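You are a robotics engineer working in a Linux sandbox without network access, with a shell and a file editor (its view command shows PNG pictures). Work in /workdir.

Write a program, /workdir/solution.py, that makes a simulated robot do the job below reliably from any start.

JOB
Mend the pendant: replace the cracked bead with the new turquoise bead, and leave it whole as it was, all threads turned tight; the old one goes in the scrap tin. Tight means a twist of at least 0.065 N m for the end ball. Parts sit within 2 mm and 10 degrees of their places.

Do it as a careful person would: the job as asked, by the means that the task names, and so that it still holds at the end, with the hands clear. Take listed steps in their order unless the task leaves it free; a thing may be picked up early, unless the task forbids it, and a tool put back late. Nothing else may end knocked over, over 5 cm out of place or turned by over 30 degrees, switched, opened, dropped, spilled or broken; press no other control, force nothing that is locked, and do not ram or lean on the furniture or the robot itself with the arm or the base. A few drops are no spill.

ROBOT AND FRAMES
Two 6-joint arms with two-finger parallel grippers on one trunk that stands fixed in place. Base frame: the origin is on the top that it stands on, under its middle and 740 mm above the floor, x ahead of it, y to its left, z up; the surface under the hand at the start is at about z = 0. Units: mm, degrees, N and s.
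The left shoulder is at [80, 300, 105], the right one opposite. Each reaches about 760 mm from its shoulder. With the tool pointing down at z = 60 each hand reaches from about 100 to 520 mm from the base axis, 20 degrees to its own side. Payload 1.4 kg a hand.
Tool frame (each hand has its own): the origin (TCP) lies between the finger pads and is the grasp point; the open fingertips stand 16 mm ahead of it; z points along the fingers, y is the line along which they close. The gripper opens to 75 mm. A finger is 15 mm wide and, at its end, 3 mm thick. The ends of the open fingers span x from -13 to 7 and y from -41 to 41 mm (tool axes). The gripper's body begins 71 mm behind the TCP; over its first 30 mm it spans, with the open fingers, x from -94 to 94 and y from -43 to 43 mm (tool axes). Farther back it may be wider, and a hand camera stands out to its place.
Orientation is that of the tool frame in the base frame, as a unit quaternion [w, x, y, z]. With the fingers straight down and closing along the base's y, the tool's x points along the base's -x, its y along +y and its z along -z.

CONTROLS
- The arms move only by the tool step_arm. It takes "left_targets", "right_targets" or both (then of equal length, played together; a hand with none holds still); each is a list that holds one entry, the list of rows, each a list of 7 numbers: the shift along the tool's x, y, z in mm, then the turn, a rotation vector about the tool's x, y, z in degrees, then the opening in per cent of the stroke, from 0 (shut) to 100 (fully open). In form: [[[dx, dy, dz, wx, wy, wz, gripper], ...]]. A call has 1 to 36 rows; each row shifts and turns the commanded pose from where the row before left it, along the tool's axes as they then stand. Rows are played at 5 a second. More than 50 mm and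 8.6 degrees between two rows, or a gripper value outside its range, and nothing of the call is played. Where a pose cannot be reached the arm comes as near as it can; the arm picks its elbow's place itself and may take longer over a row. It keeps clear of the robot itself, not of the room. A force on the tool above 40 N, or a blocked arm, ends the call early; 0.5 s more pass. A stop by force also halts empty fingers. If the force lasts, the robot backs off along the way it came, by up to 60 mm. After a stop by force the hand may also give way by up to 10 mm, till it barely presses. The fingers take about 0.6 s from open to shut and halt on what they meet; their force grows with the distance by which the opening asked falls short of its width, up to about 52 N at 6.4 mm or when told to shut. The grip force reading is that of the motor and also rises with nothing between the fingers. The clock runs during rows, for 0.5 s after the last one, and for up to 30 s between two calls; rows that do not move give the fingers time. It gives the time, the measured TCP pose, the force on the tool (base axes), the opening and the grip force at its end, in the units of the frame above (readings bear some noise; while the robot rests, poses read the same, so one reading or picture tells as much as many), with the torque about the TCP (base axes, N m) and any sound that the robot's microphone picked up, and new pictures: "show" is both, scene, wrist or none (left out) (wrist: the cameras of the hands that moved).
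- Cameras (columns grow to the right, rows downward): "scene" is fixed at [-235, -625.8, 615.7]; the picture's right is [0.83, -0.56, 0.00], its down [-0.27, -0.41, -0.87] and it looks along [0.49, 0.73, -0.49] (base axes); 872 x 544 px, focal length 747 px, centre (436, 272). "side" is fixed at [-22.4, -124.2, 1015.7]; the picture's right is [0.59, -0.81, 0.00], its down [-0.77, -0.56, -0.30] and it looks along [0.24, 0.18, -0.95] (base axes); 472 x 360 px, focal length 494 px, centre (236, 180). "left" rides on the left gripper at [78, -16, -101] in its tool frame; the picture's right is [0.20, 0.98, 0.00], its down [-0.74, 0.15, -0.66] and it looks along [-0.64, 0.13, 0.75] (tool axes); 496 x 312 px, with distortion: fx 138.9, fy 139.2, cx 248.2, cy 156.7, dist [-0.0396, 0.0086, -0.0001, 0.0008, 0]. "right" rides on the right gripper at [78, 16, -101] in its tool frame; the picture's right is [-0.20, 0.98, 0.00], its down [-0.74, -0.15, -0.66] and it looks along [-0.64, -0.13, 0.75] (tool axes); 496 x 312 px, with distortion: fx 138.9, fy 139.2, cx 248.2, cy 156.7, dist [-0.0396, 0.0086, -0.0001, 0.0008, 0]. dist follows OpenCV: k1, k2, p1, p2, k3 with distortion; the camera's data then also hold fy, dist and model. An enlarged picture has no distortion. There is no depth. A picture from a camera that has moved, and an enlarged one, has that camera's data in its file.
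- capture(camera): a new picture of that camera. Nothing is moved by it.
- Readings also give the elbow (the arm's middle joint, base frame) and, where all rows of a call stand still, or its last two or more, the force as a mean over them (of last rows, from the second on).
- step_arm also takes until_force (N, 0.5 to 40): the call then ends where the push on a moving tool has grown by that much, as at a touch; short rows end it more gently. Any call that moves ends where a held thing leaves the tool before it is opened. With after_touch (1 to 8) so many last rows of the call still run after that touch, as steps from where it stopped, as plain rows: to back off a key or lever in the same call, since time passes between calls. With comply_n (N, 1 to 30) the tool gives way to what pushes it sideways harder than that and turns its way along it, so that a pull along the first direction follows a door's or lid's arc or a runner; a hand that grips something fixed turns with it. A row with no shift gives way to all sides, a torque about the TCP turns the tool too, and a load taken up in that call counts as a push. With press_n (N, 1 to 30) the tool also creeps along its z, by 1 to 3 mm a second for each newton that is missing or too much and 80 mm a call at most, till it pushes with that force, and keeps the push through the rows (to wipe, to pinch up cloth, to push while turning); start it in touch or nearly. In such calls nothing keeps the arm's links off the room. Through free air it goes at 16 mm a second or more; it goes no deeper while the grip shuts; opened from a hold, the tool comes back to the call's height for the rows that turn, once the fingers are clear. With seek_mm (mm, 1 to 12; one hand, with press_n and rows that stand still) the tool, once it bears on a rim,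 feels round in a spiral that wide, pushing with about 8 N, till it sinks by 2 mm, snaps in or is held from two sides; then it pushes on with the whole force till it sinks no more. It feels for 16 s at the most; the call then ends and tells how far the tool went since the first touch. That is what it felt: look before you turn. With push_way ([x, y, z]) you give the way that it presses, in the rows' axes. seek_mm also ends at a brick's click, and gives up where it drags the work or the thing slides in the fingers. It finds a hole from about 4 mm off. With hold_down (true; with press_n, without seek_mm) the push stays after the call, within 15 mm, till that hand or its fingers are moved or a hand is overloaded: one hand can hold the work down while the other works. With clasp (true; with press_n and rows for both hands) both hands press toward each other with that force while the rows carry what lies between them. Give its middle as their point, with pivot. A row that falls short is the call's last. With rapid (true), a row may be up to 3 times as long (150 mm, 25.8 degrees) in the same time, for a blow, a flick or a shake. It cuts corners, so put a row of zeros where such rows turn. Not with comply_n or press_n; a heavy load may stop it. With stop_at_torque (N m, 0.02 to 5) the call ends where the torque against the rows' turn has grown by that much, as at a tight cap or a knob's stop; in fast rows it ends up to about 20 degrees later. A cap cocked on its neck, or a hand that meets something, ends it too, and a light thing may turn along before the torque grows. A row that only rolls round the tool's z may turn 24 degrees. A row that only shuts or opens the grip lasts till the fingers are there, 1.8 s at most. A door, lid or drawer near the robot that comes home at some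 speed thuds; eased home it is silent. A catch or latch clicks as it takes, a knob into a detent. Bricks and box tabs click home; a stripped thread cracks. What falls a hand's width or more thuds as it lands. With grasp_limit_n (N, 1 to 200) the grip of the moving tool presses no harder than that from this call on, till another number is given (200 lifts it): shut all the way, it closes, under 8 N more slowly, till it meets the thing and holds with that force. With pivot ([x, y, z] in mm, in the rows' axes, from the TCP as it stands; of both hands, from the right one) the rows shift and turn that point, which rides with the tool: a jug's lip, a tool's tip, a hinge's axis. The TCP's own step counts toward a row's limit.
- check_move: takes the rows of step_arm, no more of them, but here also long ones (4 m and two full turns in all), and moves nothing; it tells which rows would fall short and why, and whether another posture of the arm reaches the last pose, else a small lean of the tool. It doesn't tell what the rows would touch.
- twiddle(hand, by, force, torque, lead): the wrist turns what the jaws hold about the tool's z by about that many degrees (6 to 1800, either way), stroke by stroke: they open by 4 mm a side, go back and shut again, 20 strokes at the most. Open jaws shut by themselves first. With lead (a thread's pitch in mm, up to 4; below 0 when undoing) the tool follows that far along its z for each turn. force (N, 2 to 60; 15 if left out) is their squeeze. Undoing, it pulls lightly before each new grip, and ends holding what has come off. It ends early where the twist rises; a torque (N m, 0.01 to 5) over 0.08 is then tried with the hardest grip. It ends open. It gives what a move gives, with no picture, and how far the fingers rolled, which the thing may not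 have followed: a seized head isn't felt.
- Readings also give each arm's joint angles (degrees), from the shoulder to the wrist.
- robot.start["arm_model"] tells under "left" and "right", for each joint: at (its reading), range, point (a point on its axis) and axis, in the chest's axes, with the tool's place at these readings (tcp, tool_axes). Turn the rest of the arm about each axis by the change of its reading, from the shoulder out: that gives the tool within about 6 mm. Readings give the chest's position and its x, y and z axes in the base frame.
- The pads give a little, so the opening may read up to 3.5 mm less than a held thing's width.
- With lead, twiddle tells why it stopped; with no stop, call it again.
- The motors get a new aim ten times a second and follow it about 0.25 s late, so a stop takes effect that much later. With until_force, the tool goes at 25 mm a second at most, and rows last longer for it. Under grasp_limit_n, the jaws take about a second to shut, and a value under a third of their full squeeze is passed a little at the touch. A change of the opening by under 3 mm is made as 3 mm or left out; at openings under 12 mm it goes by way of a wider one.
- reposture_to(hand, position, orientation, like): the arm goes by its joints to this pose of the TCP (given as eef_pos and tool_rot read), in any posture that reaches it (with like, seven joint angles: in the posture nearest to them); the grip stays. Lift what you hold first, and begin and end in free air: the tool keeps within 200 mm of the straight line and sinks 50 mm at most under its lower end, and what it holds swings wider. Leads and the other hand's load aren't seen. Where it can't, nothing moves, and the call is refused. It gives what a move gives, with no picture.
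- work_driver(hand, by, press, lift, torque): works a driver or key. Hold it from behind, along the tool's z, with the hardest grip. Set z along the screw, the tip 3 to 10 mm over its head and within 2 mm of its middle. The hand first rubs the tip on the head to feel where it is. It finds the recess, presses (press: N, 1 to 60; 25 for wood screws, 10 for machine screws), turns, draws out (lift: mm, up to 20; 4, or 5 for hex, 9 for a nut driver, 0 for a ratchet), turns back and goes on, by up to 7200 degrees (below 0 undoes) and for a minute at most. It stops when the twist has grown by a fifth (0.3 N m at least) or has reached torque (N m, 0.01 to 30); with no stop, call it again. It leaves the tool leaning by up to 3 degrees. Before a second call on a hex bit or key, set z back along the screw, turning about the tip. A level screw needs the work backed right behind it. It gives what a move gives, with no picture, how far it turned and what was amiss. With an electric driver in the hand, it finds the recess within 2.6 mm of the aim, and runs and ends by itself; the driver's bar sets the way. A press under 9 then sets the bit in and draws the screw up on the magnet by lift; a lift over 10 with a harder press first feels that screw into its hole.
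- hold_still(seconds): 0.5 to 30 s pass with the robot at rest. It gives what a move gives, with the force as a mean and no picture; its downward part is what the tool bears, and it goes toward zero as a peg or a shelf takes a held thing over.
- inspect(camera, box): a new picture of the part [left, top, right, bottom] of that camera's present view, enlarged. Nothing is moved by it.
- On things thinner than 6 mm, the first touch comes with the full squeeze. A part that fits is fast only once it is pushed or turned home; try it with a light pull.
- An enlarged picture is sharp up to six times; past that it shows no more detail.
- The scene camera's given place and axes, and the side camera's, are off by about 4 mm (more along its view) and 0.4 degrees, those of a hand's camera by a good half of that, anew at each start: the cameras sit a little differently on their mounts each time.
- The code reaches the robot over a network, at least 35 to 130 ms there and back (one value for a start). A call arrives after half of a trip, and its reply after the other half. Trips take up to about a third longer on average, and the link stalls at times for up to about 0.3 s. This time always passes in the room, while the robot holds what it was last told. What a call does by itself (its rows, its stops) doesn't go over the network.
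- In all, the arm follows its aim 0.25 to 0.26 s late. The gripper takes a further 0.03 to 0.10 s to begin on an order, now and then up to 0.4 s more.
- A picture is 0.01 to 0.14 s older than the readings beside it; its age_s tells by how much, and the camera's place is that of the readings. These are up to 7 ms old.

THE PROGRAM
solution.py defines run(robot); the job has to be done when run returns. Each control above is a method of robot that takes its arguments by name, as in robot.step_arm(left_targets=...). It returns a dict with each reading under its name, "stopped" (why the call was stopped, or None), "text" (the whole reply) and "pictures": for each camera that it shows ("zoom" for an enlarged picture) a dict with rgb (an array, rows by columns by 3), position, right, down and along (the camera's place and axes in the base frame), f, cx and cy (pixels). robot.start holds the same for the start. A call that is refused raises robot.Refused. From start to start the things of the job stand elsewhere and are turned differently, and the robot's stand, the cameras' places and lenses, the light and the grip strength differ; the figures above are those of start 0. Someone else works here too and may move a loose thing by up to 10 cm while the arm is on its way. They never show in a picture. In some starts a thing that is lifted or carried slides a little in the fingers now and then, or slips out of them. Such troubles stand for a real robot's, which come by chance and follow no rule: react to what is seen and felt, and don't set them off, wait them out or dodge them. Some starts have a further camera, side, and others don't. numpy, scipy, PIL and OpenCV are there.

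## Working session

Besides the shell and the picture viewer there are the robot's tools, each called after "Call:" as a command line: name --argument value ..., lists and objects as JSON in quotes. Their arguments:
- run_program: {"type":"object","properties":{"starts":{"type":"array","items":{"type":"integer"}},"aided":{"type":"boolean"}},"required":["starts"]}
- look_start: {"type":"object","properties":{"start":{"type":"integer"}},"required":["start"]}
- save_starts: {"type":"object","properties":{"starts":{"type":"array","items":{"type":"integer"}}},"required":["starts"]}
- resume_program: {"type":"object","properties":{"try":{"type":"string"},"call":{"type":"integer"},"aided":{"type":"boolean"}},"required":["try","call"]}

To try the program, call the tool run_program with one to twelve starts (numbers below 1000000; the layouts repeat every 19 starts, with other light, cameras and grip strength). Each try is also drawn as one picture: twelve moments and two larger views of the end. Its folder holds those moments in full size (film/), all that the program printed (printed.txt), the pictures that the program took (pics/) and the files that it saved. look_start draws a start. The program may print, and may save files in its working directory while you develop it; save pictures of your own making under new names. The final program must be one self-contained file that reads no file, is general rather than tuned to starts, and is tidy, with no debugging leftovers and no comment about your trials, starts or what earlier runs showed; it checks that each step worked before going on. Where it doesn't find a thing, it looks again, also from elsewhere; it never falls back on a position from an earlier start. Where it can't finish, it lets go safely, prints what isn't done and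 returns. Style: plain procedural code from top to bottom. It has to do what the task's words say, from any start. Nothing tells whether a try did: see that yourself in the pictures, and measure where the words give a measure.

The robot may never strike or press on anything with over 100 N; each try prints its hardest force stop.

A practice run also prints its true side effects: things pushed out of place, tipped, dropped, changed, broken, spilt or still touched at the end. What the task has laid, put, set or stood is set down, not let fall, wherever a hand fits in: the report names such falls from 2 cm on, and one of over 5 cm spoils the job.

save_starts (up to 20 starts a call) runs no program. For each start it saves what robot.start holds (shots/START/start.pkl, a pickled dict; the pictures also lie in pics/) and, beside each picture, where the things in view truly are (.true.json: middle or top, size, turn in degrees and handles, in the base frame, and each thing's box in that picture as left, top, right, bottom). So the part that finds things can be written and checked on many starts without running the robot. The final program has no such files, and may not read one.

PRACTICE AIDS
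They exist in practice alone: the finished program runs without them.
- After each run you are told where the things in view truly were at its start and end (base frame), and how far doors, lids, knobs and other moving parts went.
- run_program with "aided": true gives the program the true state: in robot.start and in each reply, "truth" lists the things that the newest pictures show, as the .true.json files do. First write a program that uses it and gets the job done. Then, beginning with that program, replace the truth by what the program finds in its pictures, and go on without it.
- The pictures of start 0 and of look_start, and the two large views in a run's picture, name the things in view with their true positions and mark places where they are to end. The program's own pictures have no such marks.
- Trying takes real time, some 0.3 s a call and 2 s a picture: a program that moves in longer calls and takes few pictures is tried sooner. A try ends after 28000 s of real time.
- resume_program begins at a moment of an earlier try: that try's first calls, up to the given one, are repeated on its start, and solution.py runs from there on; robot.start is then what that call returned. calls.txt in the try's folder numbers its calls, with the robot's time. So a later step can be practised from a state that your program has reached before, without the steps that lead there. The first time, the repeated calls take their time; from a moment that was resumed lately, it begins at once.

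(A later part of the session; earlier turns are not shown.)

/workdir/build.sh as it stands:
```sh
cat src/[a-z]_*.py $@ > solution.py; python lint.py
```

```bash
cd /workdir && sed -n 800,1150p solution.py
```

```text
            count = int(np.ceil(max(length(second[:3] - first[:3]) / 16, np.abs(second - first)[3:].max() / 3.5)))
            steps += [first + share * (second - first) for share in eased(count + 1)] if count else []
        poses = [(step[:3], hand_axes(arm, step, *step[3:])) for step in steps or [there]]
        rooms = np.array([clearance(arm, spheres, *pose, arm.gap) for pose in [(start, start_axes)] + poses])
        wanted = np.minimum(min(rooms[0], 40.0), rooms[-1]) if job.calibrated else min(rooms[0], 45.0, rooms[-1])
        choices.append((min(rooms.min() - min(wanted, 14.0 if job.calibrated else 45.0) + 2, 0.0), poses))
    poses = max(choices, key=lambda choice: choice[0])[1]
    follow(arm, joint_path(arm, poses))


def make_way(job, arm, place):
    """If the other arm is in the way to a place, draw it in and raise it.  There may be a wall beside it."""
    other, axes = other_arm(job, arm), hand_axes(arm, place)
    room = min(clearance(arm, arm_spheres(other), above(place, height), axes, 75) for height in (20, TRAVEL_HEIGHT))
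    if room < 30 and not other.raised:
        other.raised = True
        travel(job, other, above(other.points[0], TRAVEL_HEIGHT) + [210, 0, 0])
        joints, raised = other.joints, np.array([0.0, -15.0, 55.0, 30.0, 90.0, 0.0])
        follow(other, [joints + share * (raised - joints) for share in eased(24)])


# ---------------------------------------------------------------- looking at the work

TABLE_MIDDLE = np.array([300.0, 0.0])
TOUR = [(15, 168, 0), (5, 162, -95), (0, 160, -20), (0, 160, 95), (0, 158, 20)]    # distance, height and roll


def pin(job, height):
    return above(job.pendant, height)


def centre_of(job, part):
    return pin(job, part.seat) if part in job.stack else job.lying[part]


def measure_stack(job, arm, parts, spread):
    blocks = [(held_centre(arm), arm.held.radius + 1.0)] if arm.held else []
    blocks += [(pin(job, part.seat + 1.0), part.radius + 1.0) for part in job.stack if part.seat > parts[-1].seat]
    return measure(arm, parts, pin(job, np.mean([part.seat for part in parts])), spread, blocks)


def beads(job):
    return [part for part in job.stack if part is not BALL]


def sight_pendant(job, arm, spread=(3.0, 4.0)):
    """Measure the beads on the pin where they are expected, and correct the pendant's place."""
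    fit = measure_stack(job, arm, beads(job), spread)
    if not fit:
        job.unsure.add("pendant")
        raise Setback("the pendant isn't where it was")
    job.pendant = at_height(fit, np.mean([part.seat for part in beads(job)]))[:2]


def sight_part(job, arm, part, spread):
    """Measure a part where it is expected, and correct its place."""
    if part in job.stack:
        sight_pendant(job, arm, spread)
    elif fit := measure(arm, [part], job.lying[part], spread):
        job.lying[part] = at_height(fit, job.lying[part][2])
    else:
        job.unsure.add(part)
        raise Setback("the %s isn't where it was" % part.name)


def before_leaflet(job, places, margin):
    """Which places are at least so far from the ground that the leaflet stands on."""
    across, behind, _ = ((np.c_[places[:, :2], 0 * places[:, 0]] - above(job.leaflet, 0))
                         @ rotation(UP * job.leaflet[2])).T
    return (behind < -margin) | (np.abs(across) > 210 + margin)


def over(thing, half_sizes, places):
    """Which places lie in a thing's rectangle."""
    return (np.abs((places[..., :2] - thing[:2]) @ rotation(UP * thing[2])[:2, :2]) < half_sizes).all(axis=-1)


def floor_at(job, place):
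    return TRAY_FLOOR if over(job.tray, [70, 60], place) else TIN_FLOOR if over(job.tin, [44, 44], place) else 0.0


def view_over(job, arm, place, roll=0.0):
    """A wide view of a place, from as nearly over it as there is room."""
    make_way(job, arm, place)
    outward, spheres = unit(above(place[:2] - arm.points[0][:2], 0)), obstacles(job, arm)
    for back in sorted(range(-160, 400, 20), key=lambda back: abs(back - 25)):
        position = above(place, TRAVEL_HEIGHT) - back * outward
        axes = hand_axes(arm, position, roll)
        if clearance(arm, spheres, position, axes, arm.gap) > 20 and posture(arm, position, axes)[1] < 15:
            travel(job, arm, position, roll)
            break
    view = hand_picture(arm)
    if arm.gains is None:
        arm.gains = wood_gains(view)
    return view


def lookouts(last):
    """Where to look for a thing, and with what roll: at its last place, then all over the table."""
    spots = sorted(grid([120, 280, 440], [-240, 0, 240]), key=lambda spot: length(spot - last[:2]))
    return [(last, roll) for roll in (0, 90, -90)] + [(spot, 0) for spot in spots]


def first_look(job, robot):
    """Find the pendant and the leaflet roughly, and pick the nearer arm."""
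    job.views = [fixed_picture(robot.start["pictures"][name]) for name in ("scene", "side")
                 if name in robot.start["pictures"]]
    job.pendant = search(job, job.views[:1], pendant_pattern(job.stack), TABLE_MIDDLE, 450, 5)[0][:2]

    def faces_pendant(places):
        front = placed(np.array([[0.0, -1.0, 0.0]]), places * [0, 0, 1])[:, 0, :2]
        return (front * unit(job.pendant - places[:, :2])).sum(axis=1) > 0.3

    job.leaflet = search(job, job.views, LEAFLET, TABLE_MIDDLE, 450, 16, np.arange(0, 360, 6.0), faces_pendant)[0]
    return min(job.arms.values(), key=lambda arm: length(arm.points[0][:2] - job.pendant))


def find_pendant(job, arm):
    last = job.pendant
    for place, roll in lookouts(last):
        view = view_over(job, arm, place, roll)
        found, score = search(job, [view], pendant_pattern(job.stack), place, 160, 4,
                              allowed=lambda places: before_leaflet(job, places, 20))
        job.pendant, parts = found[:2], beads(job)[-2:]
        fit = score > 0.2 and measure_stack(job, arm, parts, (20.0, 16.0))
        if fit:
            return view, parts, fit
        job.pendant = last
    raise Setback("the pendant is nowhere to be seen")


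def get_bearings(job, arm):
    """Find the pendant and look at it from several sides, to calibrate the arm and its camera there."""
    view, parts, fit = find_pendant(job, arm)
    known = np.r_[arm.offset, arm.mount, arm.backlash] if job.calibrated else np.r_[np.zeros(12), BACKLASH]
    job.prior, job.sightings = np.r_[known, job.pendant], []
    worst_miss = note_sighting(job, arm, parts, fit)
    if not job.calibrated:
        measure_friction(arm)
    outward, parts = unit(above(job.pendant - arm.points[0][:2], 0)), beads(job) if job.ball_loose else job.stack
    stops, unseen, views, fingers = 3 * TOUR, 0, [view], []
    while len(job.sightings) < 6 or worst_miss > 2.0:
        if unseen > 2 or not stops:
            raise Setback("the views of the pendant don't agree")
        distance, height, roll = stops.pop(0)
        travel(job, arm, pin(job, height) - distance * outward, roll)
        if fit := measure_stack(job, arm, parts, (15.0, 12.0)):
            worst_miss = note_sighting(job, arm, parts, fit)
        else:
            unseen += 1
        if not job.calibrated:
            position, axes = tool_pose(arm)
            fingers.append(hand_picture(arm, position + axes @ [5.5, 0, 16], 4.5, nominal=True))
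        views.append(hand_picture(arm))
    if not job.calibrated:
        find_fingertips(arm, fingers)
        calibrate(job, arm)
    views = [place_picture(arm, view) for view in views]
    job.clamp = search(job, views, CLAMP, job.pendant, 0, 2, np.arange(0, 180, 10.0))[0]
    if not job.calibrated:
        survey(job, job.views + views)
    job.calibrated, job.lean = True, stroke_lean(job, arm)
    job.unsure.discard("pendant")


def search_tray(job, views, around, reach):
    return search(job, views, TRAY, around, reach, 10, np.arange(0, 180, 10.0),
                  lambda places: before_leaflet(job, places, 50))


def search_tin(job, views, around, reach):
    return search(job, views, TIN, around, reach, 8, np.arange(0, 90, 15.0),
                  lambda places: before_leaflet(job, places, 35))


def survey(job, views):
    """Place the other things from all the views so far."""
    job.leaflet = search(job, views, LEAFLET, job.leaflet, 30, 5, job.leaflet[2] + np.arange(-8, 9, 2.0))[0]
    job.tray = search_tray(job, views, TABLE_MIDDLE, 450)[0]
    job.tin = search_tin(job, views, TABLE_MIDDLE, 450)[0]
    place = search(job, views, part_pattern(NEW), TABLE_MIDDLE, 450, 4,
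                   allowed=lambda places: before_leaflet(job, places, 8))[0]
    job.lying[NEW] = above(place, floor_at(job, place) + NEW.half)
    job.unsure.add(NEW)


def find_tin(job, arm):
    for place, roll in lookouts(job.tin):
        found, score = search_tin(job, [view_over(job, arm, place, roll)], place, 160)
        if score > 0.4:
            job.tin = found
            return
    raise Setback("the scrap tin is nowhere to be seen")


def sight_tin(job, arm):
    """Whether the tin is seen near its known place, which is then corrected."""
    place, score = search_tin(job, [hand_picture(arm)], job.tin, 40)
    near = score > 0.3 and length((place - job.tin)[:2]) < 20
    if near:
        job.tin = place
    return near


def found_on_pin(job, arm, part):
    """Whether a loose part is seen at its seat on the pin; it then counts as threaded."""
    seat = pin(job, part.seat + (part is BALL))
    fit = measure(arm, [part], seat, (4.0, 0.0))
    if not fit or not fit.distinct or length(at_height(fit, seat[2]) - seat) > 5:
        return False
    job.stack.append(part)
    job.unsure.remove(part)
    del job.lying[part]
    return True


def find_part(job, arm, part):
    """Look for a loose part by its colour, and try each likely spot for its outline."""
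    if length(job.lying[part][:2] - job.pendant) < 25:
        for roll in (0, 60, -60):
            travel(job, arm, pin(job, 158), roll, job.lean)
            if found_on_pin(job, arm, part):
                return
    last, feet = job.lying.pop(part), [[0, 0]] + [each.points[0][:2] for each in job.arms.values()]
    for place, roll in lookouts(last):
        view = view_over(job, arm, place, roll)
        tray, score = search_tray(job, [view], place, 200)
        if score > 0.5:
            job.tray = tray
        view.blocks += [(pin(job, each.seat), each.radius + 6.0) for each in job.stack]
        tried = [centre[:2] for centre in job.lying.values()] + job.refuted

        def allowed(places):
            return (before_leaflet(job, places, 4) & ~over(job.clamp, [45, 35], places)
                    & (length(places[:, None, :2] - feet).min(axis=1) > 65)
                    & (length(places[:, None, :2] - tried).min(axis=1) > 13))

        for reach in (130, 130, 130, 130, 220, 220):
            found, score = search(job, [view], part_pattern(part), place, reach, 3, allowed=allowed)
            centre = above(found, floor_at(job, found) + part.half)
            fit = score > 0.25 and measure(arm, [part], centre, (9.0, 12.0))
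            if fit and fit.distinct and abs(fit.middle[2]) < 60:
                job.lying[part] = at_height(fit, centre[2])
                job.unsure.discard(part)
                return
            tried.append(found[:2])
    job.lying[part] = last
    raise Setback("the %s is nowhere to be seen" % part.name)


# ---------------------------------------------------------------- taking and placing parts

BEAD_SQUEEZE = 25.0
FINGERTIPS = np.array([[7.0, 0.0, 14.5], [-7.0, 0.0, 14.5]])
PIN_TRIES = [[0, 0, 0], [0, 0, 0], [1.4, 0, 0], [-1.4, 0, 0], [0, 1.2, 0], [0, -1.2, 0], [2.8, 0, 0], [-2.8, 0, 0]]


def grip_depth(part, lean):
    """How far ahead of the tool's origin a part's centre is held: the fingertips end just above its foot."""
    tilt = np.radians(lean)
    return max(FINGERTIPS[0, 2] - (part.half - 1.7 - FINGERTIPS[0, 0] * np.sin(tilt)) / np.cos(tilt), 8.0)


def open_gap(part):
    return 2 * part.radius + 14


def open_round(arm, part):
    arm.held = None
    set_fingers(arm, open_gap(part))


def close_on(arm, part, squeeze):
    set_fingers(arm, 0, grasp_limit_n=squeeze)
    if not grips(arm, part):
        open_round(arm, part)
        raise Setback("the fingers missed the " + part.name)


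def lift(arm, rise, pace):
    position, axes = tool_pose(arm)
    line_to(arm, position + UP * rise, axes, pace)


def seen_hold(arm, height=None):
    """Where the camera sees the held part, in the tool's axes.

    If its height isn't known, its distance is the median of what was thought, of what its size
    tells, and of where the line of sight passes midway between the fingers.
    """
    fit = measure(arm, [arm.held], held_centre(arm), (2.8, 0.0))
    if not fit:
        return arm.hold
    position, axes = tool_pose(arm)
    lens = (fit.picture.position - position) @ axes
    sight = (fit.middle - fit.picture.position) @ axes
    if height is None:
        hold = lens + sight * np.median([(arm.hold[2] - lens[2]) / sight[2], 1.0, -lens[1] / sight[1]])
    else:
        hold = (at_height(fit, height) - position) @ axes
    return hold if abs(hold[1]) < 0.8 else arm.hold


def away_from_rims(job, arm, centre, position, axes):
    """A shift along the fingers' width that lets them come down beside a part with room to spare."""
    spheres, level = obstacles(job, arm, centre), unit(above(axes[:, 0], 0))
    return max((shift * level for shift in (0, -4, 4, -8, 8)),
               key=lambda aside: min(clearance(arm, spheres, position + aside, axes, arm.gap), 10.0))


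def touch_floor(job, arm, part):
    """With the open fingers round a loose part, feel for what it lies on."""
    if feel(arm, -25, 4.5):
        raise Setback("the %s isn't as high as it seemed" % part.name)
    relax(arm)
    position, axes = tool_pose(arm)
    job.lying[part][2] = (position + FINGERTIPS @ axes.T)[:, 2].min() + part.half
    lift(arm, 7, 3.0)
    sight_part(job, arm, part, (5.0, 4.0))


def take(job, arm, part):
    """Grip a part from above and lift it clear."""
    open_round(arm, part)
    centre, on_pin = centre_of(job, part), part in job.stack
    job.unsure.add("pendant" if on_pin else part)
    roll, lean, room = choose_grip(job, arm, centre, grip_depth(part, job.lean), arm.gap, np.arange(job.lean, 43, 2.5))
    if room < -10:
        job.refuted.append(centre[:2])
        raise Setback("the %s is out of reach" % part.name)
    axes = hand_axes(arm, centre, roll, lean)
    behind = -grip_depth(part, lean) * axes[:, 2]
    aside = 0.0 if on_pin else away_from_rims(job, arm, centre, centre + behind, axes)
    top = max(centre[2] + 27, PIN_TOP + 14) if on_pin else centre[2] + 34
    travel(job, arm, above(centre, top) + behind, roll, lean)
    for rise, spread in ((16.0, (9.0, 8.0)), (8.0, (3.0, 4.0))):
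        sight_part(job, arm, part, spread)
        line_to(arm, centre_of(job, part) + UP * rise + behind + aside, axes, 4.0)
    if not on_pin:
        touch_floor(job, arm, part)
    for _ in range(3):
        line_to(arm, centre_of(job, part) + behind, tool_pose(arm)[1], 3.0)
        sight_part(job, arm, part, (2.0, 4.0))
        settle_at(arm, centre_of(job, part) + behind, axes, 0.7)
        close_on(arm, part, BEAD_SQUEEZE)
        position, tool_axes = tool_pose(arm)
        arm.held, arm.hold, arm.lean = part, (centre_of(job, part) - position) @ tool_axes * [1, 0, 1], lean
        arm.hold = seen_hold(arm, part.seat if on_pin else None)
        if on_pin:
            job.stack.remove(part)
            job.unsure.remove("pendant")
```

```bash
cd /workdir && sed -n 1150,1470p solution.py
```

```text
            job.unsure.remove("pendant")
            lift(arm, PIN_TOP + 12 + part.half - part.seat, 2.5)
            return
        if arm.hold[2] < grip_depth(part, lean) + 3:
            del job.lying[part]
            job.unsure.remove(part)
            lift(arm, 30, 6.0)
            return
        job.lying[part] = held_centre(arm)
        open_round(arm, part)
    raise Setback("the fingers don't get down round the " + part.name)


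def free_spot(job, arm):
    """A bare place on the table near the pendant, where the hand has room."""
    spheres = obstacles(job, arm)
    places = grid(np.arange(110, 520, 15), np.arange(-300, 301, 15), [0])
    room = length(places[:, None, :2] - spheres[spheres[:, 2] < 60, :2]).min(axis=1)
    reach = length(places[:, :2] - arm.points[0][:2])
    costs = (length(places[:, :2] - job.pendant) - 3 * np.minimum(room, 55) + 0.5 * np.abs(reach - 300)
             - 1.5 * np.minimum(length(places), 210))
    allowed = ((room > 30) & before_leaflet(job, places, 70)
               & (length(places[:, None, :2] - [job.tray[:2], job.tin[:2]]).min(axis=1) > 70))
    for place in places[allowed][np.argsort(costs[allowed])]:
        if choose_grip(job, arm, above(place, 7), 11.0, 36.0, [arm.lean])[2] > 12:
            return place
    raise Setback("there is no free place on the table")


def hover_over(job, arm, place, floor):
    """Carry the held part to a little above a place; gives the tool's axes."""
    centre = above(place, floor + arm.held.half)
    roll, lean, _ = choose_grip(job, arm, centre, arm.hold[2], open_gap(arm.held), [arm.lean])
    axes = hand_axes(arm, centre, roll, lean)
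    travel(job, arm, centre + UP * 35 - axes @ arm.hold, roll, lean)
    return axes


def put_down(job, arm, place, floor, axes):
    part, centre, arm.hold = arm.held, above(place, floor + arm.held.half), seen_hold(arm)
    line_to(arm, centre + UP * 8 - axes @ arm.hold, axes, 5.0)
    feel(arm, -25, 4.5)
    relax(arm)
    job.lying[part] = held_centre(arm)
    open_round(arm, part)
    lift(arm, 30, 6.0)
    sight_part(job, arm, part, (6.0, 8.0))


def set_on_pin(job, arm, roll, is_on):
    """Lower the held part onto the pin until `is_on`, told how deep it went, agrees; gives the tool's axes.

    A part that drifts aside on the way down is sliding past the pin.  One that comes to rest on the
    pin's end is at a known height, which shows better how it's held.
    """
    part, axes = arm.held, hand_axes(arm, pin(job, 0), roll, arm.lean)
    touch = PIN_TOP + part.half
    travel(job, arm, pin(job, touch + 18) - axes @ arm.hold, roll, arm.lean)
    sight_pendant(job, arm, (6.0, 8.0))
    arm.hold = seen_hold(arm)
    for aside in PIN_TRIES:
        line_to(arm, pin(job, touch + 4) + axes @ (aside - arm.hold), axes, 4.0)
        sight_pendant(job, arm)
        settle_at(arm, pin(job, touch + 4) + axes @ (aside - arm.hold), axes, 0.35)
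        start = held_centre(arm)
        feel(arm, -11)
        if part is not BALL and 1 < touch - held_centre(arm)[2] < 4:
            feel(arm, -4, 2.0)
        relax(arm)
        depth, drift = touch - held_centre(arm)[2], length((held_centre(arm) - start)[:2])
        resting = seen_hold(arm, touch) if depth < (1.2 if part is BALL else 4) else arm.hold
        if drift < 3.0 and is_on(depth):
            return axes
        arm.hold = resting
        line_to(arm, above(held_centre(arm), touch + 5) - axes @ arm.hold, axes, 3.0)
    raise Setback("the %s doesn't go onto the pin" % part.name)


# ---------------------------------------------------------------- the thread

SWING = 100.0
BALL_DEPTH = 11.2    # keeps the fingertips off the bead below
BALL_SQUEEZE = 35.0
TIGHT = 0.115    # N m as read, which includes the wrist's friction


def stroke_path(job, arm, turn, rise, shares):
    """Joint angles that turn the hand clockwise about the pin."""
    position, axes = tool_pose(arm)
    turns = [rotation(-UP * turn * share) for share in shares]
    return joint_path(arm, [(pin(job, rise * share) + matrix @ (position - pin(job, 0)), matrix @ axes)
                            for share, matrix in zip(shares, turns)])


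def stroke(job, arm, turn, rise=0.0):
    follow(arm, stroke_path(job, arm, turn, rise, eased(int(abs(turn) / 4.5) + 2)))


def stroke_lean(job, arm):
    """The least lean with which the wrist can swing both ways over the pin."""
    def cost(lean):
        return lean + 3 * max(posture(arm, pin(job, 139), hand_axes(arm, pin(job, 0), roll, lean))[1]
                              for roll in np.linspace(-SWING, SWING, 9))
    return min(np.arange(0.0, 11.0, 2.0), key=cost)


def reach_round_ball(job, arm, roll):
    open_round(arm, BALL)
    axes = hand_axes(arm, pin(job, 0), roll, job.lean)
    travel(job, arm, pin(job, BALL.seat + 16) - BALL_DEPTH * axes[:, 2], roll, job.lean)
    sight_pendant(job, arm, (6.0, 8.0))


def grip_ball(job, arm, height, roll, squeeze):
    """Take hold of the ball on its thread; the open fingers are round it already."""
    axes = hand_axes(arm, pin(job, 0), roll, job.lean)
    sight_pendant(job, arm)
    target = pin(job, height) - BALL_DEPTH * axes[:, 2]
    line_to(arm, target, axes, 3.0)
    settle_at(arm, target, axes, 0.7)
    close_on(arm, BALL, squeeze)


def unscrew_ball(job, arm):
    """Turn the ball back stroke by stroke, until it follows a light pull."""
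    reach_round_ball(job, arm, SWING)
    job.ball_loose = True
    for _ in range(16):
        grip_ball(job, arm, BALL.seat, SWING, BALL_SQUEEZE)
        height = tool_pose(arm)[0][2]
        stroke(job, arm, -2 * SWING, 0.3)
        if feel(arm, 5):
            job.stack.remove(BALL)
            arm.held, arm.hold, arm.lean = BALL, UP * (height - BALL.seat - 0.8), job.lean
            lift(arm, 12, 4.0)
            return
        relax(arm)
        stroke(job, arm, 12, height - tool_pose(arm)[0][2])
        open_round(arm, BALL)
        stroke(job, arm, 2 * SWING - 12, 2.0)
    raise Setback("the end ball doesn't come off")


def start_thread(job, arm):
    """Set the ball on the pin and turn it until it withstands a pull."""
    def caught(depth):
        if not 0 < depth < 6:
            return False
        stroke(job, arm, 2 * SWING, -1.5)
        relax(arm)
        if not feel(arm, 5):
            return True
        lift(arm, 4, 3.0)
        stroke(job, arm, -2 * SWING)
        return False

    set_on_pin(job, arm, -SWING, caught)
    relax(arm)
    job.stack.append(BALL)
    open_round(arm, BALL)
    lift(arm, 12, 4.0)


def turn_until_tight(job, arm):
    """One stroke in small steps, as a single reading of the twist is too noisy; gives its turn and if it got tight."""
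    shares, twists = np.arange(1, 61) / 60, []
    targets = np.array(stroke_path(job, arm, 2 * SWING, -1.2, shares)) - arm.offset
    aims = led_aims(arm, targets)
    for first in range(0, len(targets), 2):
        play_aims(arm, aims[first:first + 3], targets[first:first + 2])
        twists.append(arm.reply[arm.side + "_torque"][2])
        job.twist = np.mean(twists[-4:])
        if sum(twists[-4:]) > 4 * TIGHT:
            return 2 * SWING * shares[first + 1], True
    return 2 * SWING, False


def tighten_ball(job, arm):
    """Turn on until the twist is reached twice, from two separate grips.  The fingers slip before it's too much."""
    reach_round_ball(job, arm, -SWING)
    reached = 0
    for count in range(14):
        height = BALL.seat + max(1.8 - 0.27 * count, 0.0)
        grip_ball(job, arm, height, -SWING, BALL_SQUEEZE + 5 + 3 * max(count - 8, 0))
        turn, tight = turn_until_tight(job, arm)
        reached += tight
        relax(arm)
        open_round(arm, BALL)
        if reached == 2:
            lift(arm, 32, 5.0)
            return
        stroke(job, arm, -turn, 2.0)
    raise Setback("the end ball doesn't get tight")


# ---------------------------------------------------------------- the job

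def lay_on_table(job, arm):
    place = free_spot(job, arm)
    put_down(job, arm, place, 0.0, hover_over(job, arm, place, 0.0))


def set_aside(job, arm, part):
    if part not in job.stack:
        return
    if part is BALL:
        unscrew_ball(job, arm)
    else:
        take(job, arm, part)
    lay_on_table(job, arm)


def scrap(job, arm, part):
    take(job, arm, part)
    for _ in range(3):
        find_tin(job, arm)
        axes = hover_over(job, arm, job.tin, TIN_FLOOR)
        if sight_tin(job, arm):
            put_down(job, arm, job.tin, TIN_FLOOR, axes)
            break
    if arm.held or not sight_tin(job, arm):
        raise Setback("the scrap tin isn't where it was")


def thread_on(job, arm, part):
    if part not in job.stack:
        take(job, arm, part)
        roll = choose_grip(job, arm, pin(job, part.seat), arm.hold[2], open_gap(part), [arm.lean])[0]
        axes = set_on_pin(job, arm, roll, lambda depth: depth > 4)
        line_to(arm, above(held_centre(arm), part.seat + 3) - axes @ arm.hold, axes, 2.5)
        feel(arm, -10)
        relax(arm)
        job.lying[part] = pin(job, part.half)
        job.unsure.add(part)
        open_round(arm, part)
        lift(arm, PIN_TOP + 12 - part.seat, 5.0)
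        if not found_on_pin(job, arm, part):
            raise Setback("the %s isn't seen on the pin" % part.name)


def screw_on(job, arm, part):
    if part not in job.stack:
        take(job, arm, part)
        start_thread(job, arm)
    tighten_ball(job, arm)
    if not measure_stack(job, arm, job.stack, (4.0, 4.0)):
        job.unsure.add("pendant")
        raise Setback("the pendant doesn't look whole")


def recover(job, arm):
    """After a setback: note what was dropped, and get the hand clear."""
    part, arm.held = arm.held, None
    relax(arm)
    if part:
        set_fingers(arm, 0)
    if part and grips(arm, part):
        arm.held = part
    else:
        set_fingers(arm, open_gap(NEW))
        if part:
            job.lying[part] = above(held_centre(arm), part.half)
            job.unsure.add(part)
    lift(arm, max(TRAVEL_HEIGHT - 10 - tool_pose(arm)[0][2], 1.0), 5.0)


def withdraw(job, arm):
    """Set down what is held and take the hand away from the pendant."""
    for _ in range(3):
        try:
            recover(job, arm)
            if arm.held:
                lay_on_table(job, arm)
            view_over(job, arm, job.pendant + 70 * unit(arm.points[0][:2] - job.pendant))
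            return
        except (Setback, arm.robot.Refused) as setback:
            print("Setback:", setback)


def carry_out(job, arm, step, part):
    """Do one step; after each setback, look again and come at it from another side.  Gives whether it worked."""
    for attempt, roll in enumerate((0, 0, 45, -45, 80, -80)):
        job.roll = roll
        try:
            if attempt:
                recover(job, arm)
            if "pendant" in job.unsure:
                get_bearings(job, arm)
            if arm.held:
                lay_on_table(job, arm)
            if part in job.unsure:
                find_part(job, arm, part)
            step(job, arm, part)
            return True
        except (Setback, arm.robot.Refused) as setback:
            print("Setback:", setback)
    return False


def run(robot):
    # `stack` is what sits on the pin, `lying` has the loose parts' centres, and what is `unsure` must be looked for.
    job = SimpleNamespace(
        arms={side: make_arm(robot, side) for side in ("left", "right")}, stack=[ONYX, SPACER, CRACKED, AMBER, BALL],
        lying={}, unsure={"pendant"}, refuted=[], leaflet=None, tray=None, tin=None, clamp=None, calibrated=False,
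        ball_loose=False, lean=0.0, roll=0.0, twist=0.0)
    arm = first_look(job, robot)
    steps = [(set_aside, BALL), (set_aside, AMBER), (scrap, CRACKED), (thread_on, NEW), (thread_on, AMBER),
             (screw_on, BALL)]
    while steps and carry_out(job, arm, *steps[0]):
        del steps[0]
    withdraw(job, arm)
    for step, part in steps:
        print("Not done:", step.__name__.replace("_", " "), "the", part.name)
    if not steps:
        print("The pendant is mended; the twist read at the end ball was %.2f N m." % job.twist)
```

```bash
cd /workdir && cp solution.py solution_039_final.py && sh build.sh dbg.py
```

```text
(no output)
```

Call:
run_program --starts '[105,4,10,6,17,18,0,1,2,3,29,48]' --aided true

```text
start 105: the program ran to its end; ended at 1041 s after 790 calls; force stops 0; side effects: none; picture: runs/039_start105/film.png
truly, at the start (base frame, mm): pendant clamp middle [81.0, -119.0, 63.0], turned -86.0 degrees; onyx bead middle [81.0, -119.0, 66.0], turned -86.0 degrees; spacer bead middle [81.0, -119.0, 79.0], turned -86.0 degrees; turquoise bead middle [190.0, 90.0, 16.0], turned 164.0 degrees; amber bead middle [81.0, -119.0, 112.0], turned -86.0 degrees; end ball middle [81.0, -119.0, 126.0], turned -86.0 degrees; cracked bead middle [81.0, -119.0, 94.0], turned -86.0 degrees; scrap tin top [254.0, -228.0, 4.0], turned -71.0 degrees; scrap tin middle [254.0, -228.0, 9.0], turned -71.0 degrees; leaflet middle [447.0, -184.0, 133.0], turned -88.0 degrees; bead tray middle [212.0, 78.0, 7.0], turned -106.0 degrees
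truly, at the end (base frame, mm): pendant clamp middle [80.0, -119.0, 63.0], turned -86.0 degrees; onyx bead middle [80.0, -118.0, 65.0], turned -86.0 degrees; spacer bead middle [80.0, -118.0, 79.0], turned -87.0 degrees; turquoise bead middle [80.0, -119.0, 94.0], turned -104.0 degrees; amber bead middle [80.0, -118.0, 112.0], turned -81.0 degrees; end ball middle [80.0, -119.0, 126.0], turned -126.0 degrees; cracked bead middle [249.0, -233.0, 14.0], turned -142.0 degrees; scrap tin top [254.0, -228.0, 4.0], turned -71.0 degrees; scrap tin middle [254.0, -228.0, 9.0], turned -71.0 degrees; bead tray middle [212.0, 78.0, 7.0], turned -106.0 degrees; leaflet middle [447.0, -184.0, 133.0], turned -88.0 degrees
pin end ball [0, 0, 0] [ 0.37 -0.47  1.97]
The pendant is mended; the twist read at the end ball was 0.12 N m.

start 4: the program ran to its end; ended at 1272 s after 1013 calls; force stops 0; side effects: none; picture: runs/039_start4/film.png
truly, at the start (base frame, mm): pendant clamp middle [435.0, 160.0, 63.0], turned 141.0 degrees; onyx bead middle [435.0, 160.0, 66.0], turned 141.0 degrees; spacer bead middle [435.0, 160.0, 79.0], turned 141.0 degrees; turquoise bead middle [582.0, 50.0, 16.0], turned -84.0 degrees; amber bead middle [435.0, 160.0, 112.0], turned 141.0 degrees; end ball middle [435.0, 160.0, 126.0], turned 141.0 degrees; cracked bead middle [435.0, 160.0, 94.0], turned 141.0 degrees; scrap tin top [292.0, 59.0, 4.0], turned 152.0 degrees; leaflet middle [345.0, -162.0, 133.0], turned -177.0 degrees; scrap tin middle [292.0, 59.0, 9.0], turned 152.0 degrees; bead tray middle [587.0, 48.0, 7.0], turned -171.0 degrees
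truly, at the end (base frame, mm): pendant clamp middle [434.0, 160.0, 63.0], turned 141.0 degrees; onyx bead middle [434.0, 160.0, 65.0], turned 140.0 degrees; spacer bead middle [434.0, 160.0, 79.0], turned 139.0 degrees; turquoise bead middle [434.0, 160.0, 94.0], turned -36.0 degrees; amber bead middle [434.0, 160.0, 112.0], turned 145.0 degrees; end ball middle [434.0, 160.0, 126.0], turned 78.0 degrees; cracked bead middle [292.0, 61.0, 14.0], turned 130.0 degrees; scrap tin top [292.0, 59.0, 4.0], turned 152.0 degrees; leaflet middle [345.0, -162.0, 133.0], turned -177.0 degrees; scrap tin middle [292.0, 59.0, 9.0], turned 152.0 degrees; bead tray middle [587.0, 48.0, 7.0], turned -171.0 degrees
hold turquoise bead None [-0.78  0.   11.83] was [0.29 0.   9.68] size 12.02 y 11.83 21.7
pin turquoise bead [0, 0, 0] [-3.77 -0.41 -1.36]
pin turquoise bead [0, 0, 0] [-2.99  0.12 -1.82]
pin turquoise bead [1.4, 0, 0] [-0.88  0.05 -2.72]
drift turquoise bead -2.83 2.25
pin turquoise bead [-1.4, 0, 0] [-3.89  0.24 -0.93]
pin turquoise bead [0, 1.2, 0] [-3.25  1.36 -1.17]
pin turquoise bead [0, -1.2, 0] [-2.66 -1.15 -1.85]
pin turquoise bead [2.8, 0, 0] [-0.39  0.05 -3.7 ]
drift turquoise bead 5.26 6.31
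pin turquoise bead [-2.8, 0, 0] [-4.41  0.05  8.87]
Setback: the turquoise bead doesn't go onto the pin
656.3 21.7 [441.92 152.58 150.98] turqu(449, 154, 139)y-72t1
pin end ball [0, 0, 0] [-0.11 -1.21  2.71]
The pendant is mended; the twist read at the end ball was 0.12 N m.

start 10: the program ran to its end; ended at 1011 s after 750 calls; force stops 0; side effects: none; picture: runs/039_start10/film.png
truly, at the start (base frame, mm): pendant clamp middle [81.0, -119.0, 63.0], turned -86.0 degrees; onyx bead middle [81.0, -119.0, 66.0], turned -86.0 degrees; spacer bead middle [81.0, -119.0, 79.0], turned -86.0 degrees; turquoise bead middle [190.0, 90.0, 16.0], turned 164.0 degrees; amber bead middle [81.0, -119.0, 112.0], turned -86.0 degrees; end ball middle [81.0, -119.0, 126.0], turned -86.0 degrees; cracked bead middle [81.0, -119.0, 94.0], turned -86.0 degrees; scrap tin top [254.0, -228.0, 4.0], turned -71.0 degrees; scrap tin middle [254.0, -228.0, 9.0], turned -71.0 degrees; leaflet middle [447.0, -184.0, 133.0], turned -88.0 degrees; bead tray middle [212.0, 78.0, 7.0], turned -106.0 degrees
truly, at the end (base frame, mm): pendant clamp middle [80.0, -118.0, 63.0], turned -86.0 degrees; onyx bead middle [80.0, -118.0, 65.0], turned -86.0 degrees; spacer bead middle [81.0, -118.0, 79.0], turned -87.0 degrees; turquoise bead middle [80.0, -119.0, 94.0], turned -110.0 degrees; amber bead middle [81.0, -119.0, 112.0], turned -88.0 degrees; end ball middle [80.0, -118.0, 126.0], turned -122.0 degrees; cracked bead middle [252.0, -230.0, 14.0], turned -142.0 degrees; scrap tin top [254.0, -228.0, 4.0], turned -71.0 degrees; scrap tin middle [254.0, -228.0, 9.0], turned -71.0 degrees; bead tray middle [212.0, 78.0, 7.0], turned -106.0 degrees; leaflet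 middle [447.0, -184.0, 133.0], turned -88.0 degrees
hold end ball None [-3.06  0.01 12.39] was [ 0.    0.   10.18] size 12.39 y 12.47 12.2
pin end ball [0, 0, 0] [-0.38 -0.47  2.35]
The pendant is mended; the twist read at the end ball was 0.12 N m.

start 6: the program ran to its end; ended at 1142 s after 858 calls; force stops 0; side effects: none; picture: runs/039_start6/film.png
truly, at the start (base frame, mm): pendant clamp middle [129.0, -28.0, 63.0], turned -63.0 degrees; onyx bead middle [129.0, -28.0, 66.0], turned -63.0 degrees; spacer bead middle [129.0, -28.0, 79.0], turned -63.0 degrees; turquoise bead middle [319.0, 138.0, 10.0], turned -6.0 degrees; amber bead middle [129.0, -28.0, 112.0], turned -63.0 degrees; end ball middle [129.0, -28.0, 126.0], turned -63.0 degrees; cracked bead middle [129.0, -28.0, 94.0], turned -63.0 degrees; scrap tin top [223.0, -186.0, 4.0], turned -60.0 degrees; scrap tin middle [223.0, -186.0, 9.0], turned -60.0 degrees; bead tray middle [226.0, 129.0, 7.0], turned -99.0 degrees; leaflet middle [460.0, -73.0, 133.0], turned -91.0 degrees
truly, at the end (base frame, mm): pendant clamp middle [129.0, -28.0, 63.0], turned -63.0 degrees; onyx bead middle [129.0, -28.0, 65.0], turned -64.0 degrees; spacer bead middle [129.0, -28.0, 79.0], turned -65.0 degrees; turquoise bead middle [129.0, -29.0, 94.0], turned 69.0 degrees; amber bead middle [129.0, -29.0, 112.0], turned -71.0 degrees; end ball middle [129.0, -28.0, 126.0], turned -91.0 degrees; cracked bead middle [222.0, -188.0, 14.0], turned -114.0 degrees; scrap tin top [223.0, -187.0, 4.0], turned -60.0 degrees; scrap tin middle [223.0, -187.0, 9.0], turned -60.0 degrees; bead tray middle [226.0, 129.0, 7.0], turned -99.0 degrees; leaflet middle [460.0, -73.0, 133.0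], turned -91.0 degrees
hold end ball None [-1.67  0.   12.5 ] was [0.   0.   9.79] size 13.34 y 12.5 12.2
pin turquoise bead [0, 0, 0] [-0.94  0.27  0.57]
pin turquoise bead [0, 0, 0] [0.44 0.08 1.61]
pin turquoise bead [1.4, 0, 0] [-0.31 -0.66 -2.77]
pin turquoise bead [-1.4, 0, 0] [ 1.88 -0.2   6.07]
pin end ball [0, 0, 0] [0.11 0.23 2.78]
The pendant is mended; the twist read at the end ball was 0.12 N m.

start 17: the program ran to its end; ended at 1051 s after 784 calls; force stops 0; side effects: none; picture: runs/039_start17/film.png
truly, at the start (base frame, mm): pendant clamp middle [131.0, 76.0, 63.0], turned -83.0 degrees; onyx bead middle [131.0, 76.0, 66.0], turned -83.0 degrees; spacer bead middle [131.0, 76.0, 79.0], turned -83.0 degrees; turquoise bead middle [238.0, 279.0, 16.0], turned -142.0 degrees; amber bead middle [131.0, 76.0, 112.0], turned -83.0 degrees; end ball middle [131.0, 76.0, 126.0], turned -83.0 degrees; cracked bead middle [131.0, 76.0, 94.0], turned -83.0 degrees; scrap tin top [276.0, -17.0, 4.0], turned 72.0 degrees; bead tray middle [269.0, 250.0, 7.0], turned -89.0 degrees; leaflet middle [505.0, -12.0, 133.0], turned -106.0 degrees; scrap tin middle [276.0, -17.0, 9.0], turned 72.0 degrees
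truly, at the end (base frame, mm): pendant clamp middle [131.0, 76.0, 63.0], turned -83.0 degrees; onyx bead middle [131.0, 77.0, 65.0], turned -84.0 degrees; spacer bead middle [131.0, 77.0, 79.0], turned -84.0 degrees; turquoise bead middle [131.0, 76.0, 94.0], turned 144.0 degrees; amber bead middle [131.0, 77.0, 112.0], turned -73.0 degrees; end ball middle [131.0, 76.0, 126.0], turned -107.0 degrees; cracked bead middle [277.0, -17.0, 14.0], turned -26.0 degrees; scrap tin top [276.0, -17.0, 4.0], turned 72.0 degrees; bead tray middle [269.0, 250.0, 7.0], turned -89.0 degrees; scrap tin middle [276.0, -17.0, 9.0], turned 72.0 degrees; leaflet middle [505.0, -12.0, 133.0], turned -106.0 degrees
pin end ball [0, 0, 0] [0.59 0.14 3.24]
The pendant is mended; the twist read at the end ball was 0.12 N m.

start 18: the program ran to its end; ended at 1158 s after 807 calls; force stops 0; side effects: none; picture: runs/039_start18/film.png
truly, at the start (base frame, mm): pendant clamp middle [212.0, 41.0, 63.0], turned -62.0 degrees; onyx bead middle [212.0, 41.0, 66.0], turned -62.0 degrees; spacer bead middle [212.0, 41.0, 79.0], turned -62.0 degrees; turquoise bead middle [242.0, 146.0, 16.0], turned 72.0 degrees; amber bead middle [212.0, 41.0, 112.0], turned -62.0 degrees; end ball middle [212.0, 41.0, 126.0], turned -62.0 degrees; cracked bead middle [212.0, 41.0, 94.0], turned -62.0 degrees; scrap tin top [257.0, -119.0, 4.0], turned -114.0 degrees; bead tray middle [270.0, 190.0, 7.0], turned -90.0 degrees; leaflet middle [485.0, 76.0, 133.0], turned -101.0 degrees; scrap tin middle [257.0, -119.0, 9.0], turned -114.0 degrees; plate tray middle [305.0, 195.0, -303.0], turned -90.0 degrees
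truly, at the end (base frame, mm): pendant clamp middle [213.0, 41.0, 63.0], turned -63.0 degrees; onyx bead middle [212.0, 41.0, 65.0], turned -64.0 degrees; spacer bead middle [212.0, 41.0, 79.0], turned -65.0 degrees; turquoise bead middle [213.0, 41.0, 94.0], turned 79.0 degrees; amber bead middle [213.0, 41.0, 112.0], turned 114.0 degrees; end ball middle [213.0, 41.0, 126.0], turned -96.0 degrees; cracked bead middle [256.0, -112.0, 14.0], turned -142.0 degrees; bead tray middle [269.0, 190.0, 7.0], turned -90.0 degrees; scrap tin middle [257.0, -119.0, 9.0], turned -114.0 degrees; leaflet middle [485.0, 76.0, 133.0], turned -101.0 degrees
settled 5 [ 0.73 -1.74  2.5 ] vain [-1.32 -2.68  0.22]
pin end ball [0, 0, 0] [-0.15 -1.29  2.61]
The pendant is mended; the twist read at the end ball was 0.12 N m.

start 0: the program ran to its end; ended at 1104 s after 795 calls; force stops 0; side effects: none; picture: runs/039_start0/film.png
truly, at the start (base frame, mm): pendant clamp middle [116.0, 39.0, 63.0], turned -113.0 degrees; onyx bead middle [116.0, 39.0, 66.0], turned -113.0 degrees; spacer bead middle [116.0, 39.0, 79.0], turned -113.0 degrees; turquoise bead middle [262.0, 144.0, 16.0], turned 157.0 degrees; amber bead middle [116.0, 39.0, 112.0], turned -113.0 degrees; end ball middle [116.0, 39.0, 126.0], turned -113.0 degrees; cracked bead middle [116.0, 39.0, 94.0], turned -113.0 degrees; scrap tin top [285.0, -114.0, 4.0], turned -109.0 degrees; bead tray middle [255.0, 193.0, 7.0], turned -90.0 degrees; scrap tin middle [285.0, -114.0, 9.0], turned -109.0 degrees; leaflet middle [517.0, -8.0, 133.0], turned -95.0 degrees
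truly, at the end (base frame, mm): pendant clamp middle [116.0, 39.0, 63.0], turned -114.0 degrees; onyx bead middle [116.0, 39.0, 65.0], turned -114.0 degrees; spacer bead middle [116.0, 39.0, 79.0], turned -115.0 degrees; turquoise bead middle [116.0, 39.0, 94.0], turned 166.0 degrees; amber bead middle [116.0, 39.0, 112.0], turned -123.0 degrees; end ball middle [116.0, 39.0, 126.0], turned -156.0 degrees; cracked bead middle [281.0, -118.0, 14.0], turned 9.0 degrees; scrap tin top [285.0, -115.0, 4.0], turned -109.0 degrees; bead tray middle [255.0, 194.0, 7.0], turned -90.0 degrees; scrap tin middle [285.0, -115.0, 9.0], turned -109.0 degrees; leaflet middle [517.0, -8.0, 133.0], turned -95.0 degrees
pin end ball [0, 0, 0] [-0.44 -0.62  3.33]
The pendant is mended; the twist read at the end ball was 0.15 N m.

start 1: the program ran to its end; ended at 1074 s after 825 calls; force stops 0; side effects: none; picture: runs/039_start1/film.png
truly, at the start (base frame, mm): pendant clamp middle [261.0, 102.0, 63.0], turned -82.0 degrees; onyx bead middle [261.0, 102.0, 66.0], turned -82.0 degrees; spacer bead middle [261.0, 102.0, 79.0], turned -82.0 degrees; turquoise bead middle [216.0, 189.0, 16.0], turned 40.0 degrees; amber bead middle [261.0, 102.0, 112.0], turned -82.0 degrees; end ball middle [261.0, 102.0, 126.0], turned -82.0 degrees; cracked bead middle [261.0, 102.0, 94.0], turned -82.0 degrees; scrap tin top [207.0, -84.0, 4.0], turned -97.0 degrees; bead tray middle [220.0, 240.0, 7.0], turned -90.0 degrees; leaflet middle [425.0, 145.0, 133.0], turned -93.0 degrees; scrap tin middle [207.0, -84.0, 9.0], turned -97.0 degrees
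truly, at the end (base frame, mm): pendant clamp middle [261.0, 102.0, 63.0], turned -82.0 degrees; onyx bead middle [261.0, 102.0, 65.0], turned -83.0 degrees; spacer bead middle [261.0, 102.0, 79.0], turned -84.0 degrees; turquoise bead middle [261.0, 102.0, 94.0], turned 80.0 degrees; amber bead middle [261.0, 102.0, 112.0], turned -86.0 degrees; end ball middle [261.0, 102.0, 126.0], turned -128.0 degrees; cracked bead middle [210.0, -86.0, 14.0], turned -129.0 degrees; scrap tin top [207.0, -84.0, 4.0], turned -97.0 degrees; bead tray middle [220.0, 240.0, 7.0], turned -90.0 degrees; leaflet middle [425.0, 145.0, 133.0], turned -93.0 degrees; scrap tin middle [207.0, -84.0, 9.0], turned -97.0 degrees
drift turquoise bead -0.39 3.67
pin turquoise bead [0, 0, 0] [-3.   -0.07  1.45]
pin turquoise bead [0, 0, 0] [-1.02  0.19  1.08]
pin turquoise bead [1.4, 0, 0] [3.7  0.2  5.51]
pin end ball [0, 0, 0] [ 0.6  -0.49  3.64]
The pendant is mended; the twist read at the end ball was 0.12 N m.

start 2: the program ran to its end; ended at 1030 s after 760 calls; force stops 0; side effects: none; picture: runs/039_start2/film.png
truly, at the start (base frame, mm): pendant clamp middle [144.0, 61.0, 63.0], turned -111.0 degrees; onyx bead middle [144.0, 61.0, 66.0], turned -111.0 degrees; spacer bead middle [144.0, 61.0, 79.0], turned -111.0 degrees; turquoise bead middle [242.0, 165.0, 16.0], turned -121.0 degrees; amber bead middle [144.0, 61.0, 112.0], turned -111.0 degrees; end ball middle [144.0, 61.0, 126.0], turned -111.0 degrees; cracked bead middle [144.0, 61.0, 94.0], turned -111.0 degrees; scrap tin top [283.0, -64.0, 4.0], turned -179.0 degrees; bead tray middle [270.0, 190.0, 7.0], turned -90.0 degrees; scrap tin middle [283.0, -64.0, 9.0], turned -179.0 degrees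; leaflet middle [513.0, -74.0, 133.0], turned -106.0 degrees
truly, at the end (base frame, mm): pendant clamp middle [144.0, 62.0, 63.0], turned -111.0 degrees; onyx bead middle [144.0, 62.0, 65.0], turned -112.0 degrees; spacer bead middle [144.0, 62.0, 79.0], turned -113.0 degrees; turquoise bead middle [144.0, 61.0, 94.0], turned 163.0 degrees; amber bead middle [144.0, 61.0, 112.0], turned -115.0 degrees; end ball middle [144.0, 62.0, 126.0], turned -166.0 degrees; cracked bead middle [282.0, -63.0, 14.0], turned -126.0 degrees; scrap tin top [283.0, -63.0, 4.0], turned -179.0 degrees; bead tray middle [270.0, 190.0, 7.0], turned -90.0 degrees; scrap tin middle [283.0, -63.0, 9.0], turned -179.0 degrees
pin end ball [0, 0, 0] [ 0.37 -0.34  3.16]
The pendant is mended; the twist read at the end ball was 0.14 N m.

start 3: the program ran to its end; ended at 1005 s after 773 calls; force stops 0; side effects: none; picture: runs/039_start3/film.png
truly, at the start (base frame, mm): pendant clamp middle [173.0, -44.0, 63.0], turned -88.0 degrees; onyx bead middle [173.0, -44.0, 66.0], turned -88.0 degrees; spacer bead middle [173.0, -44.0, 79.0], turned -88.0 degrees; turquoise bead middle [188.0, 163.0, 16.0], turned -21.0 degrees; amber bead middle [173.0, -44.0, 112.0], turned -88.0 degrees; end ball middle [173.0, -44.0, 126.0], turned -88.0 degrees; cracked bead middle [173.0, -44.0, 94.0], turned -88.0 degrees; scrap tin top [200.0, -163.0, 4.0], turned -97.0 degrees; scrap tin middle [200.0, -163.0, 9.0], turned -97.0 degrees; bead tray middle [216.0, 143.0, 7.0], turned -94.0 degrees; leaflet middle [411.0, 15.0, 133.0], turned -89.0 degrees
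truly, at the end (base frame, mm): pendant clamp middle [172.0, -44.0, 63.0], turned -89.0 degrees; onyx bead middle [172.0, -44.0, 65.0], turned -89.0 degrees; spacer bead middle [172.0, -44.0, 79.0], turned -90.0 degrees; turquoise bead middle [172.0, -44.0, 94.0], turned 71.0 degrees; amber bead middle [173.0, -44.0, 112.0], turned -90.0 degrees; end ball middle [172.0, -44.0, 126.0], turned -158.0 degrees; cracked bead middle [199.0, -169.0, 14.0], turned -162.0 degrees; scrap tin top [200.0, -163.0, 4.0], turned -97.0 degrees; scrap tin middle [200.0, -163.0, 9.0], turned -97.0 degrees; leaflet middle [411.0, 15.0, 133.0], turned -89.0 degrees; bead tray middle [216.0, 143.0, 7.0], turned -94.0 degrees
pin end ball [0, 0, 0] [ 1.82 -0.28  1.63]
The pendant is mended; the twist read at the end ball was 0.14 N m.

start 29: the program ran to its end; ended at 1054 s after 780 calls; force stops 0; side effects: none; picture: runs/039_start29/film.png
truly, at the start (base frame, mm): pendant clamp middle [81.0, -119.0, 63.0], turned -86.0 degrees; onyx bead middle [81.0, -119.0, 66.0], turned -86.0 degrees; spacer bead middle [81.0, -119.0, 79.0], turned -86.0 degrees; turquoise bead middle [190.0, 90.0, 16.0], turned 164.0 degrees; amber bead middle [81.0, -119.0, 112.0], turned -86.0 degrees; end ball middle [81.0, -119.0, 126.0], turned -86.0 degrees; cracked bead middle [81.0, -119.0, 94.0], turned -86.0 degrees; scrap tin top [254.0, -228.0, 4.0], turned -71.0 degrees; scrap tin middle [254.0, -228.0, 9.0], turned -71.0 degrees; leaflet middle [447.0, -184.0, 133.0], turned -88.0 degrees; bead tray middle [212.0, 78.0, 7.0], turned -106.0 degrees
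truly, at the end (base frame, mm): pendant clamp middle [80.0, -119.0, 63.0], turned -85.0 degrees; onyx bead middle [80.0, -119.0, 65.0], turned -86.0 degrees; spacer bead middle [80.0, -119.0, 79.0], turned -87.0 degrees; turquoise bead middle [80.0, -119.0, 94.0], turned -111.0 degrees; amber bead middle [80.0, -119.0, 112.0], turned -116.0 degrees; end ball middle [80.0, -119.0, 126.0], turned -123.0 degrees; cracked bead middle [254.0, -227.0, 14.0], turned -134.0 degrees; scrap tin top [254.0, -228.0, 4.0], turned -71.0 degrees; scrap tin middle [254.0, -228.0, 9.0], turned -71.0 degrees; bead tray middle [212.0, 78.0, 7.0], turned -106.0 degrees; leaflet middle [447.0, -184.0, 133.0], turned -88.0 degrees
hold end ball None [-2.04  0.   12.26] was [ 0.    0.   10.23] size 14.08 y 12.26 12.2
Setback: the amber bead isn't where it was
535.6 33.1 [198.29 -66.35  48.3 ] amber(147, -55, 8)y-85t0
part amber bead [145.26 -46.3    0.  ] 0.19 False
part amber bead [137.76 -38.8    0.  ] 0.0 False
part amber bead [149.01 -35.8    0.  ] -0.02 False
part amber bead [136.26 -51.55   0.  ] -0.07 False
part amber bead [275.01 -20.05   0.  ] -0.11 False
part amber bead [170.01  15.2    0.  ] -0.11 False
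part amber bead [145.26 -43.3    0.  ] 0.15 False
part amber bead [136.26 -38.8    0.  ] 0.03 False
part amber bead [148.26 -54.92   0.  ] -0.01 False
part amber bead [206.01 -98.8    0.  ] -0.11 False
part amber bead [155.01 -40.3    0.  ] -0.03 False
part amber bead [260.01 -16.3    0.  ] -0.11 False
part amber bead [145.64 -48.17   0.  ] 0.4 [143.11 -45.18   2.78]
pin end ball [0, 0, 0] [ 0.41 -0.92  2.96]
The pendant is mended; the twist read at the end ball was 0.15 N m.

start 48: the program ran to its end; ended at 1019 s after 740 calls; force stops 0; side effects: none; picture: runs/039_start48/film.png
truly, at the start (base frame, mm): pendant clamp middle [81.0, -119.0, 63.0], turned -86.0 degrees; onyx bead middle [81.0, -119.0, 66.0], turned -86.0 degrees; spacer bead middle [81.0, -119.0, 79.0], turned -86.0 degrees; turquoise bead middle [190.0, 90.0, 16.0], turned 164.0 degrees; amber bead middle [81.0, -119.0, 112.0], turned -86.0 degrees; end ball middle [81.0, -119.0, 126.0], turned -86.0 degrees; cracked bead middle [81.0, -119.0, 94.0], turned -86.0 degrees; scrap tin top [254.0, -228.0, 4.0], turned -71.0 degrees; scrap tin middle [254.0, -228.0, 9.0], turned -71.0 degrees; leaflet middle [447.0, -184.0, 133.0], turned -88.0 degrees; bead tray middle [212.0, 78.0, 7.0], turned -106.0 degrees
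truly, at the end (base frame, mm): pendant clamp middle [81.0, -119.0, 63.0], turned -87.0 degrees; onyx bead middle [81.0, -118.0, 65.0], turned -87.0 degrees; spacer bead middle [81.0, -118.0, 79.0], turned -88.0 degrees; turquoise bead middle [80.0, -118.0, 94.0], turned -111.0 degrees; amber bead middle [80.0, -118.0, 112.0], turned -89.0 degrees; end ball middle [81.0, -119.0, 126.0], turned -123.0 degrees; cracked bead middle [248.0, -235.0, 14.0], turned -132.0 degrees; scrap tin top [254.0, -228.0, 4.0], turned -71.0 degrees; scrap tin middle [254.0, -228.0, 9.0], turned -71.0 degrees; bead tray middle [212.0, 78.0, 7.0], turned -106.0 degrees; leaflet middle [447.0, -184.0, 133.0], turned -88.0 degrees
pin end ball [0, 0, 0] [ 0.53 -0.53  2.3 ]
The pendant is mended; the twist read at the end ball was 0.13 N m.
```

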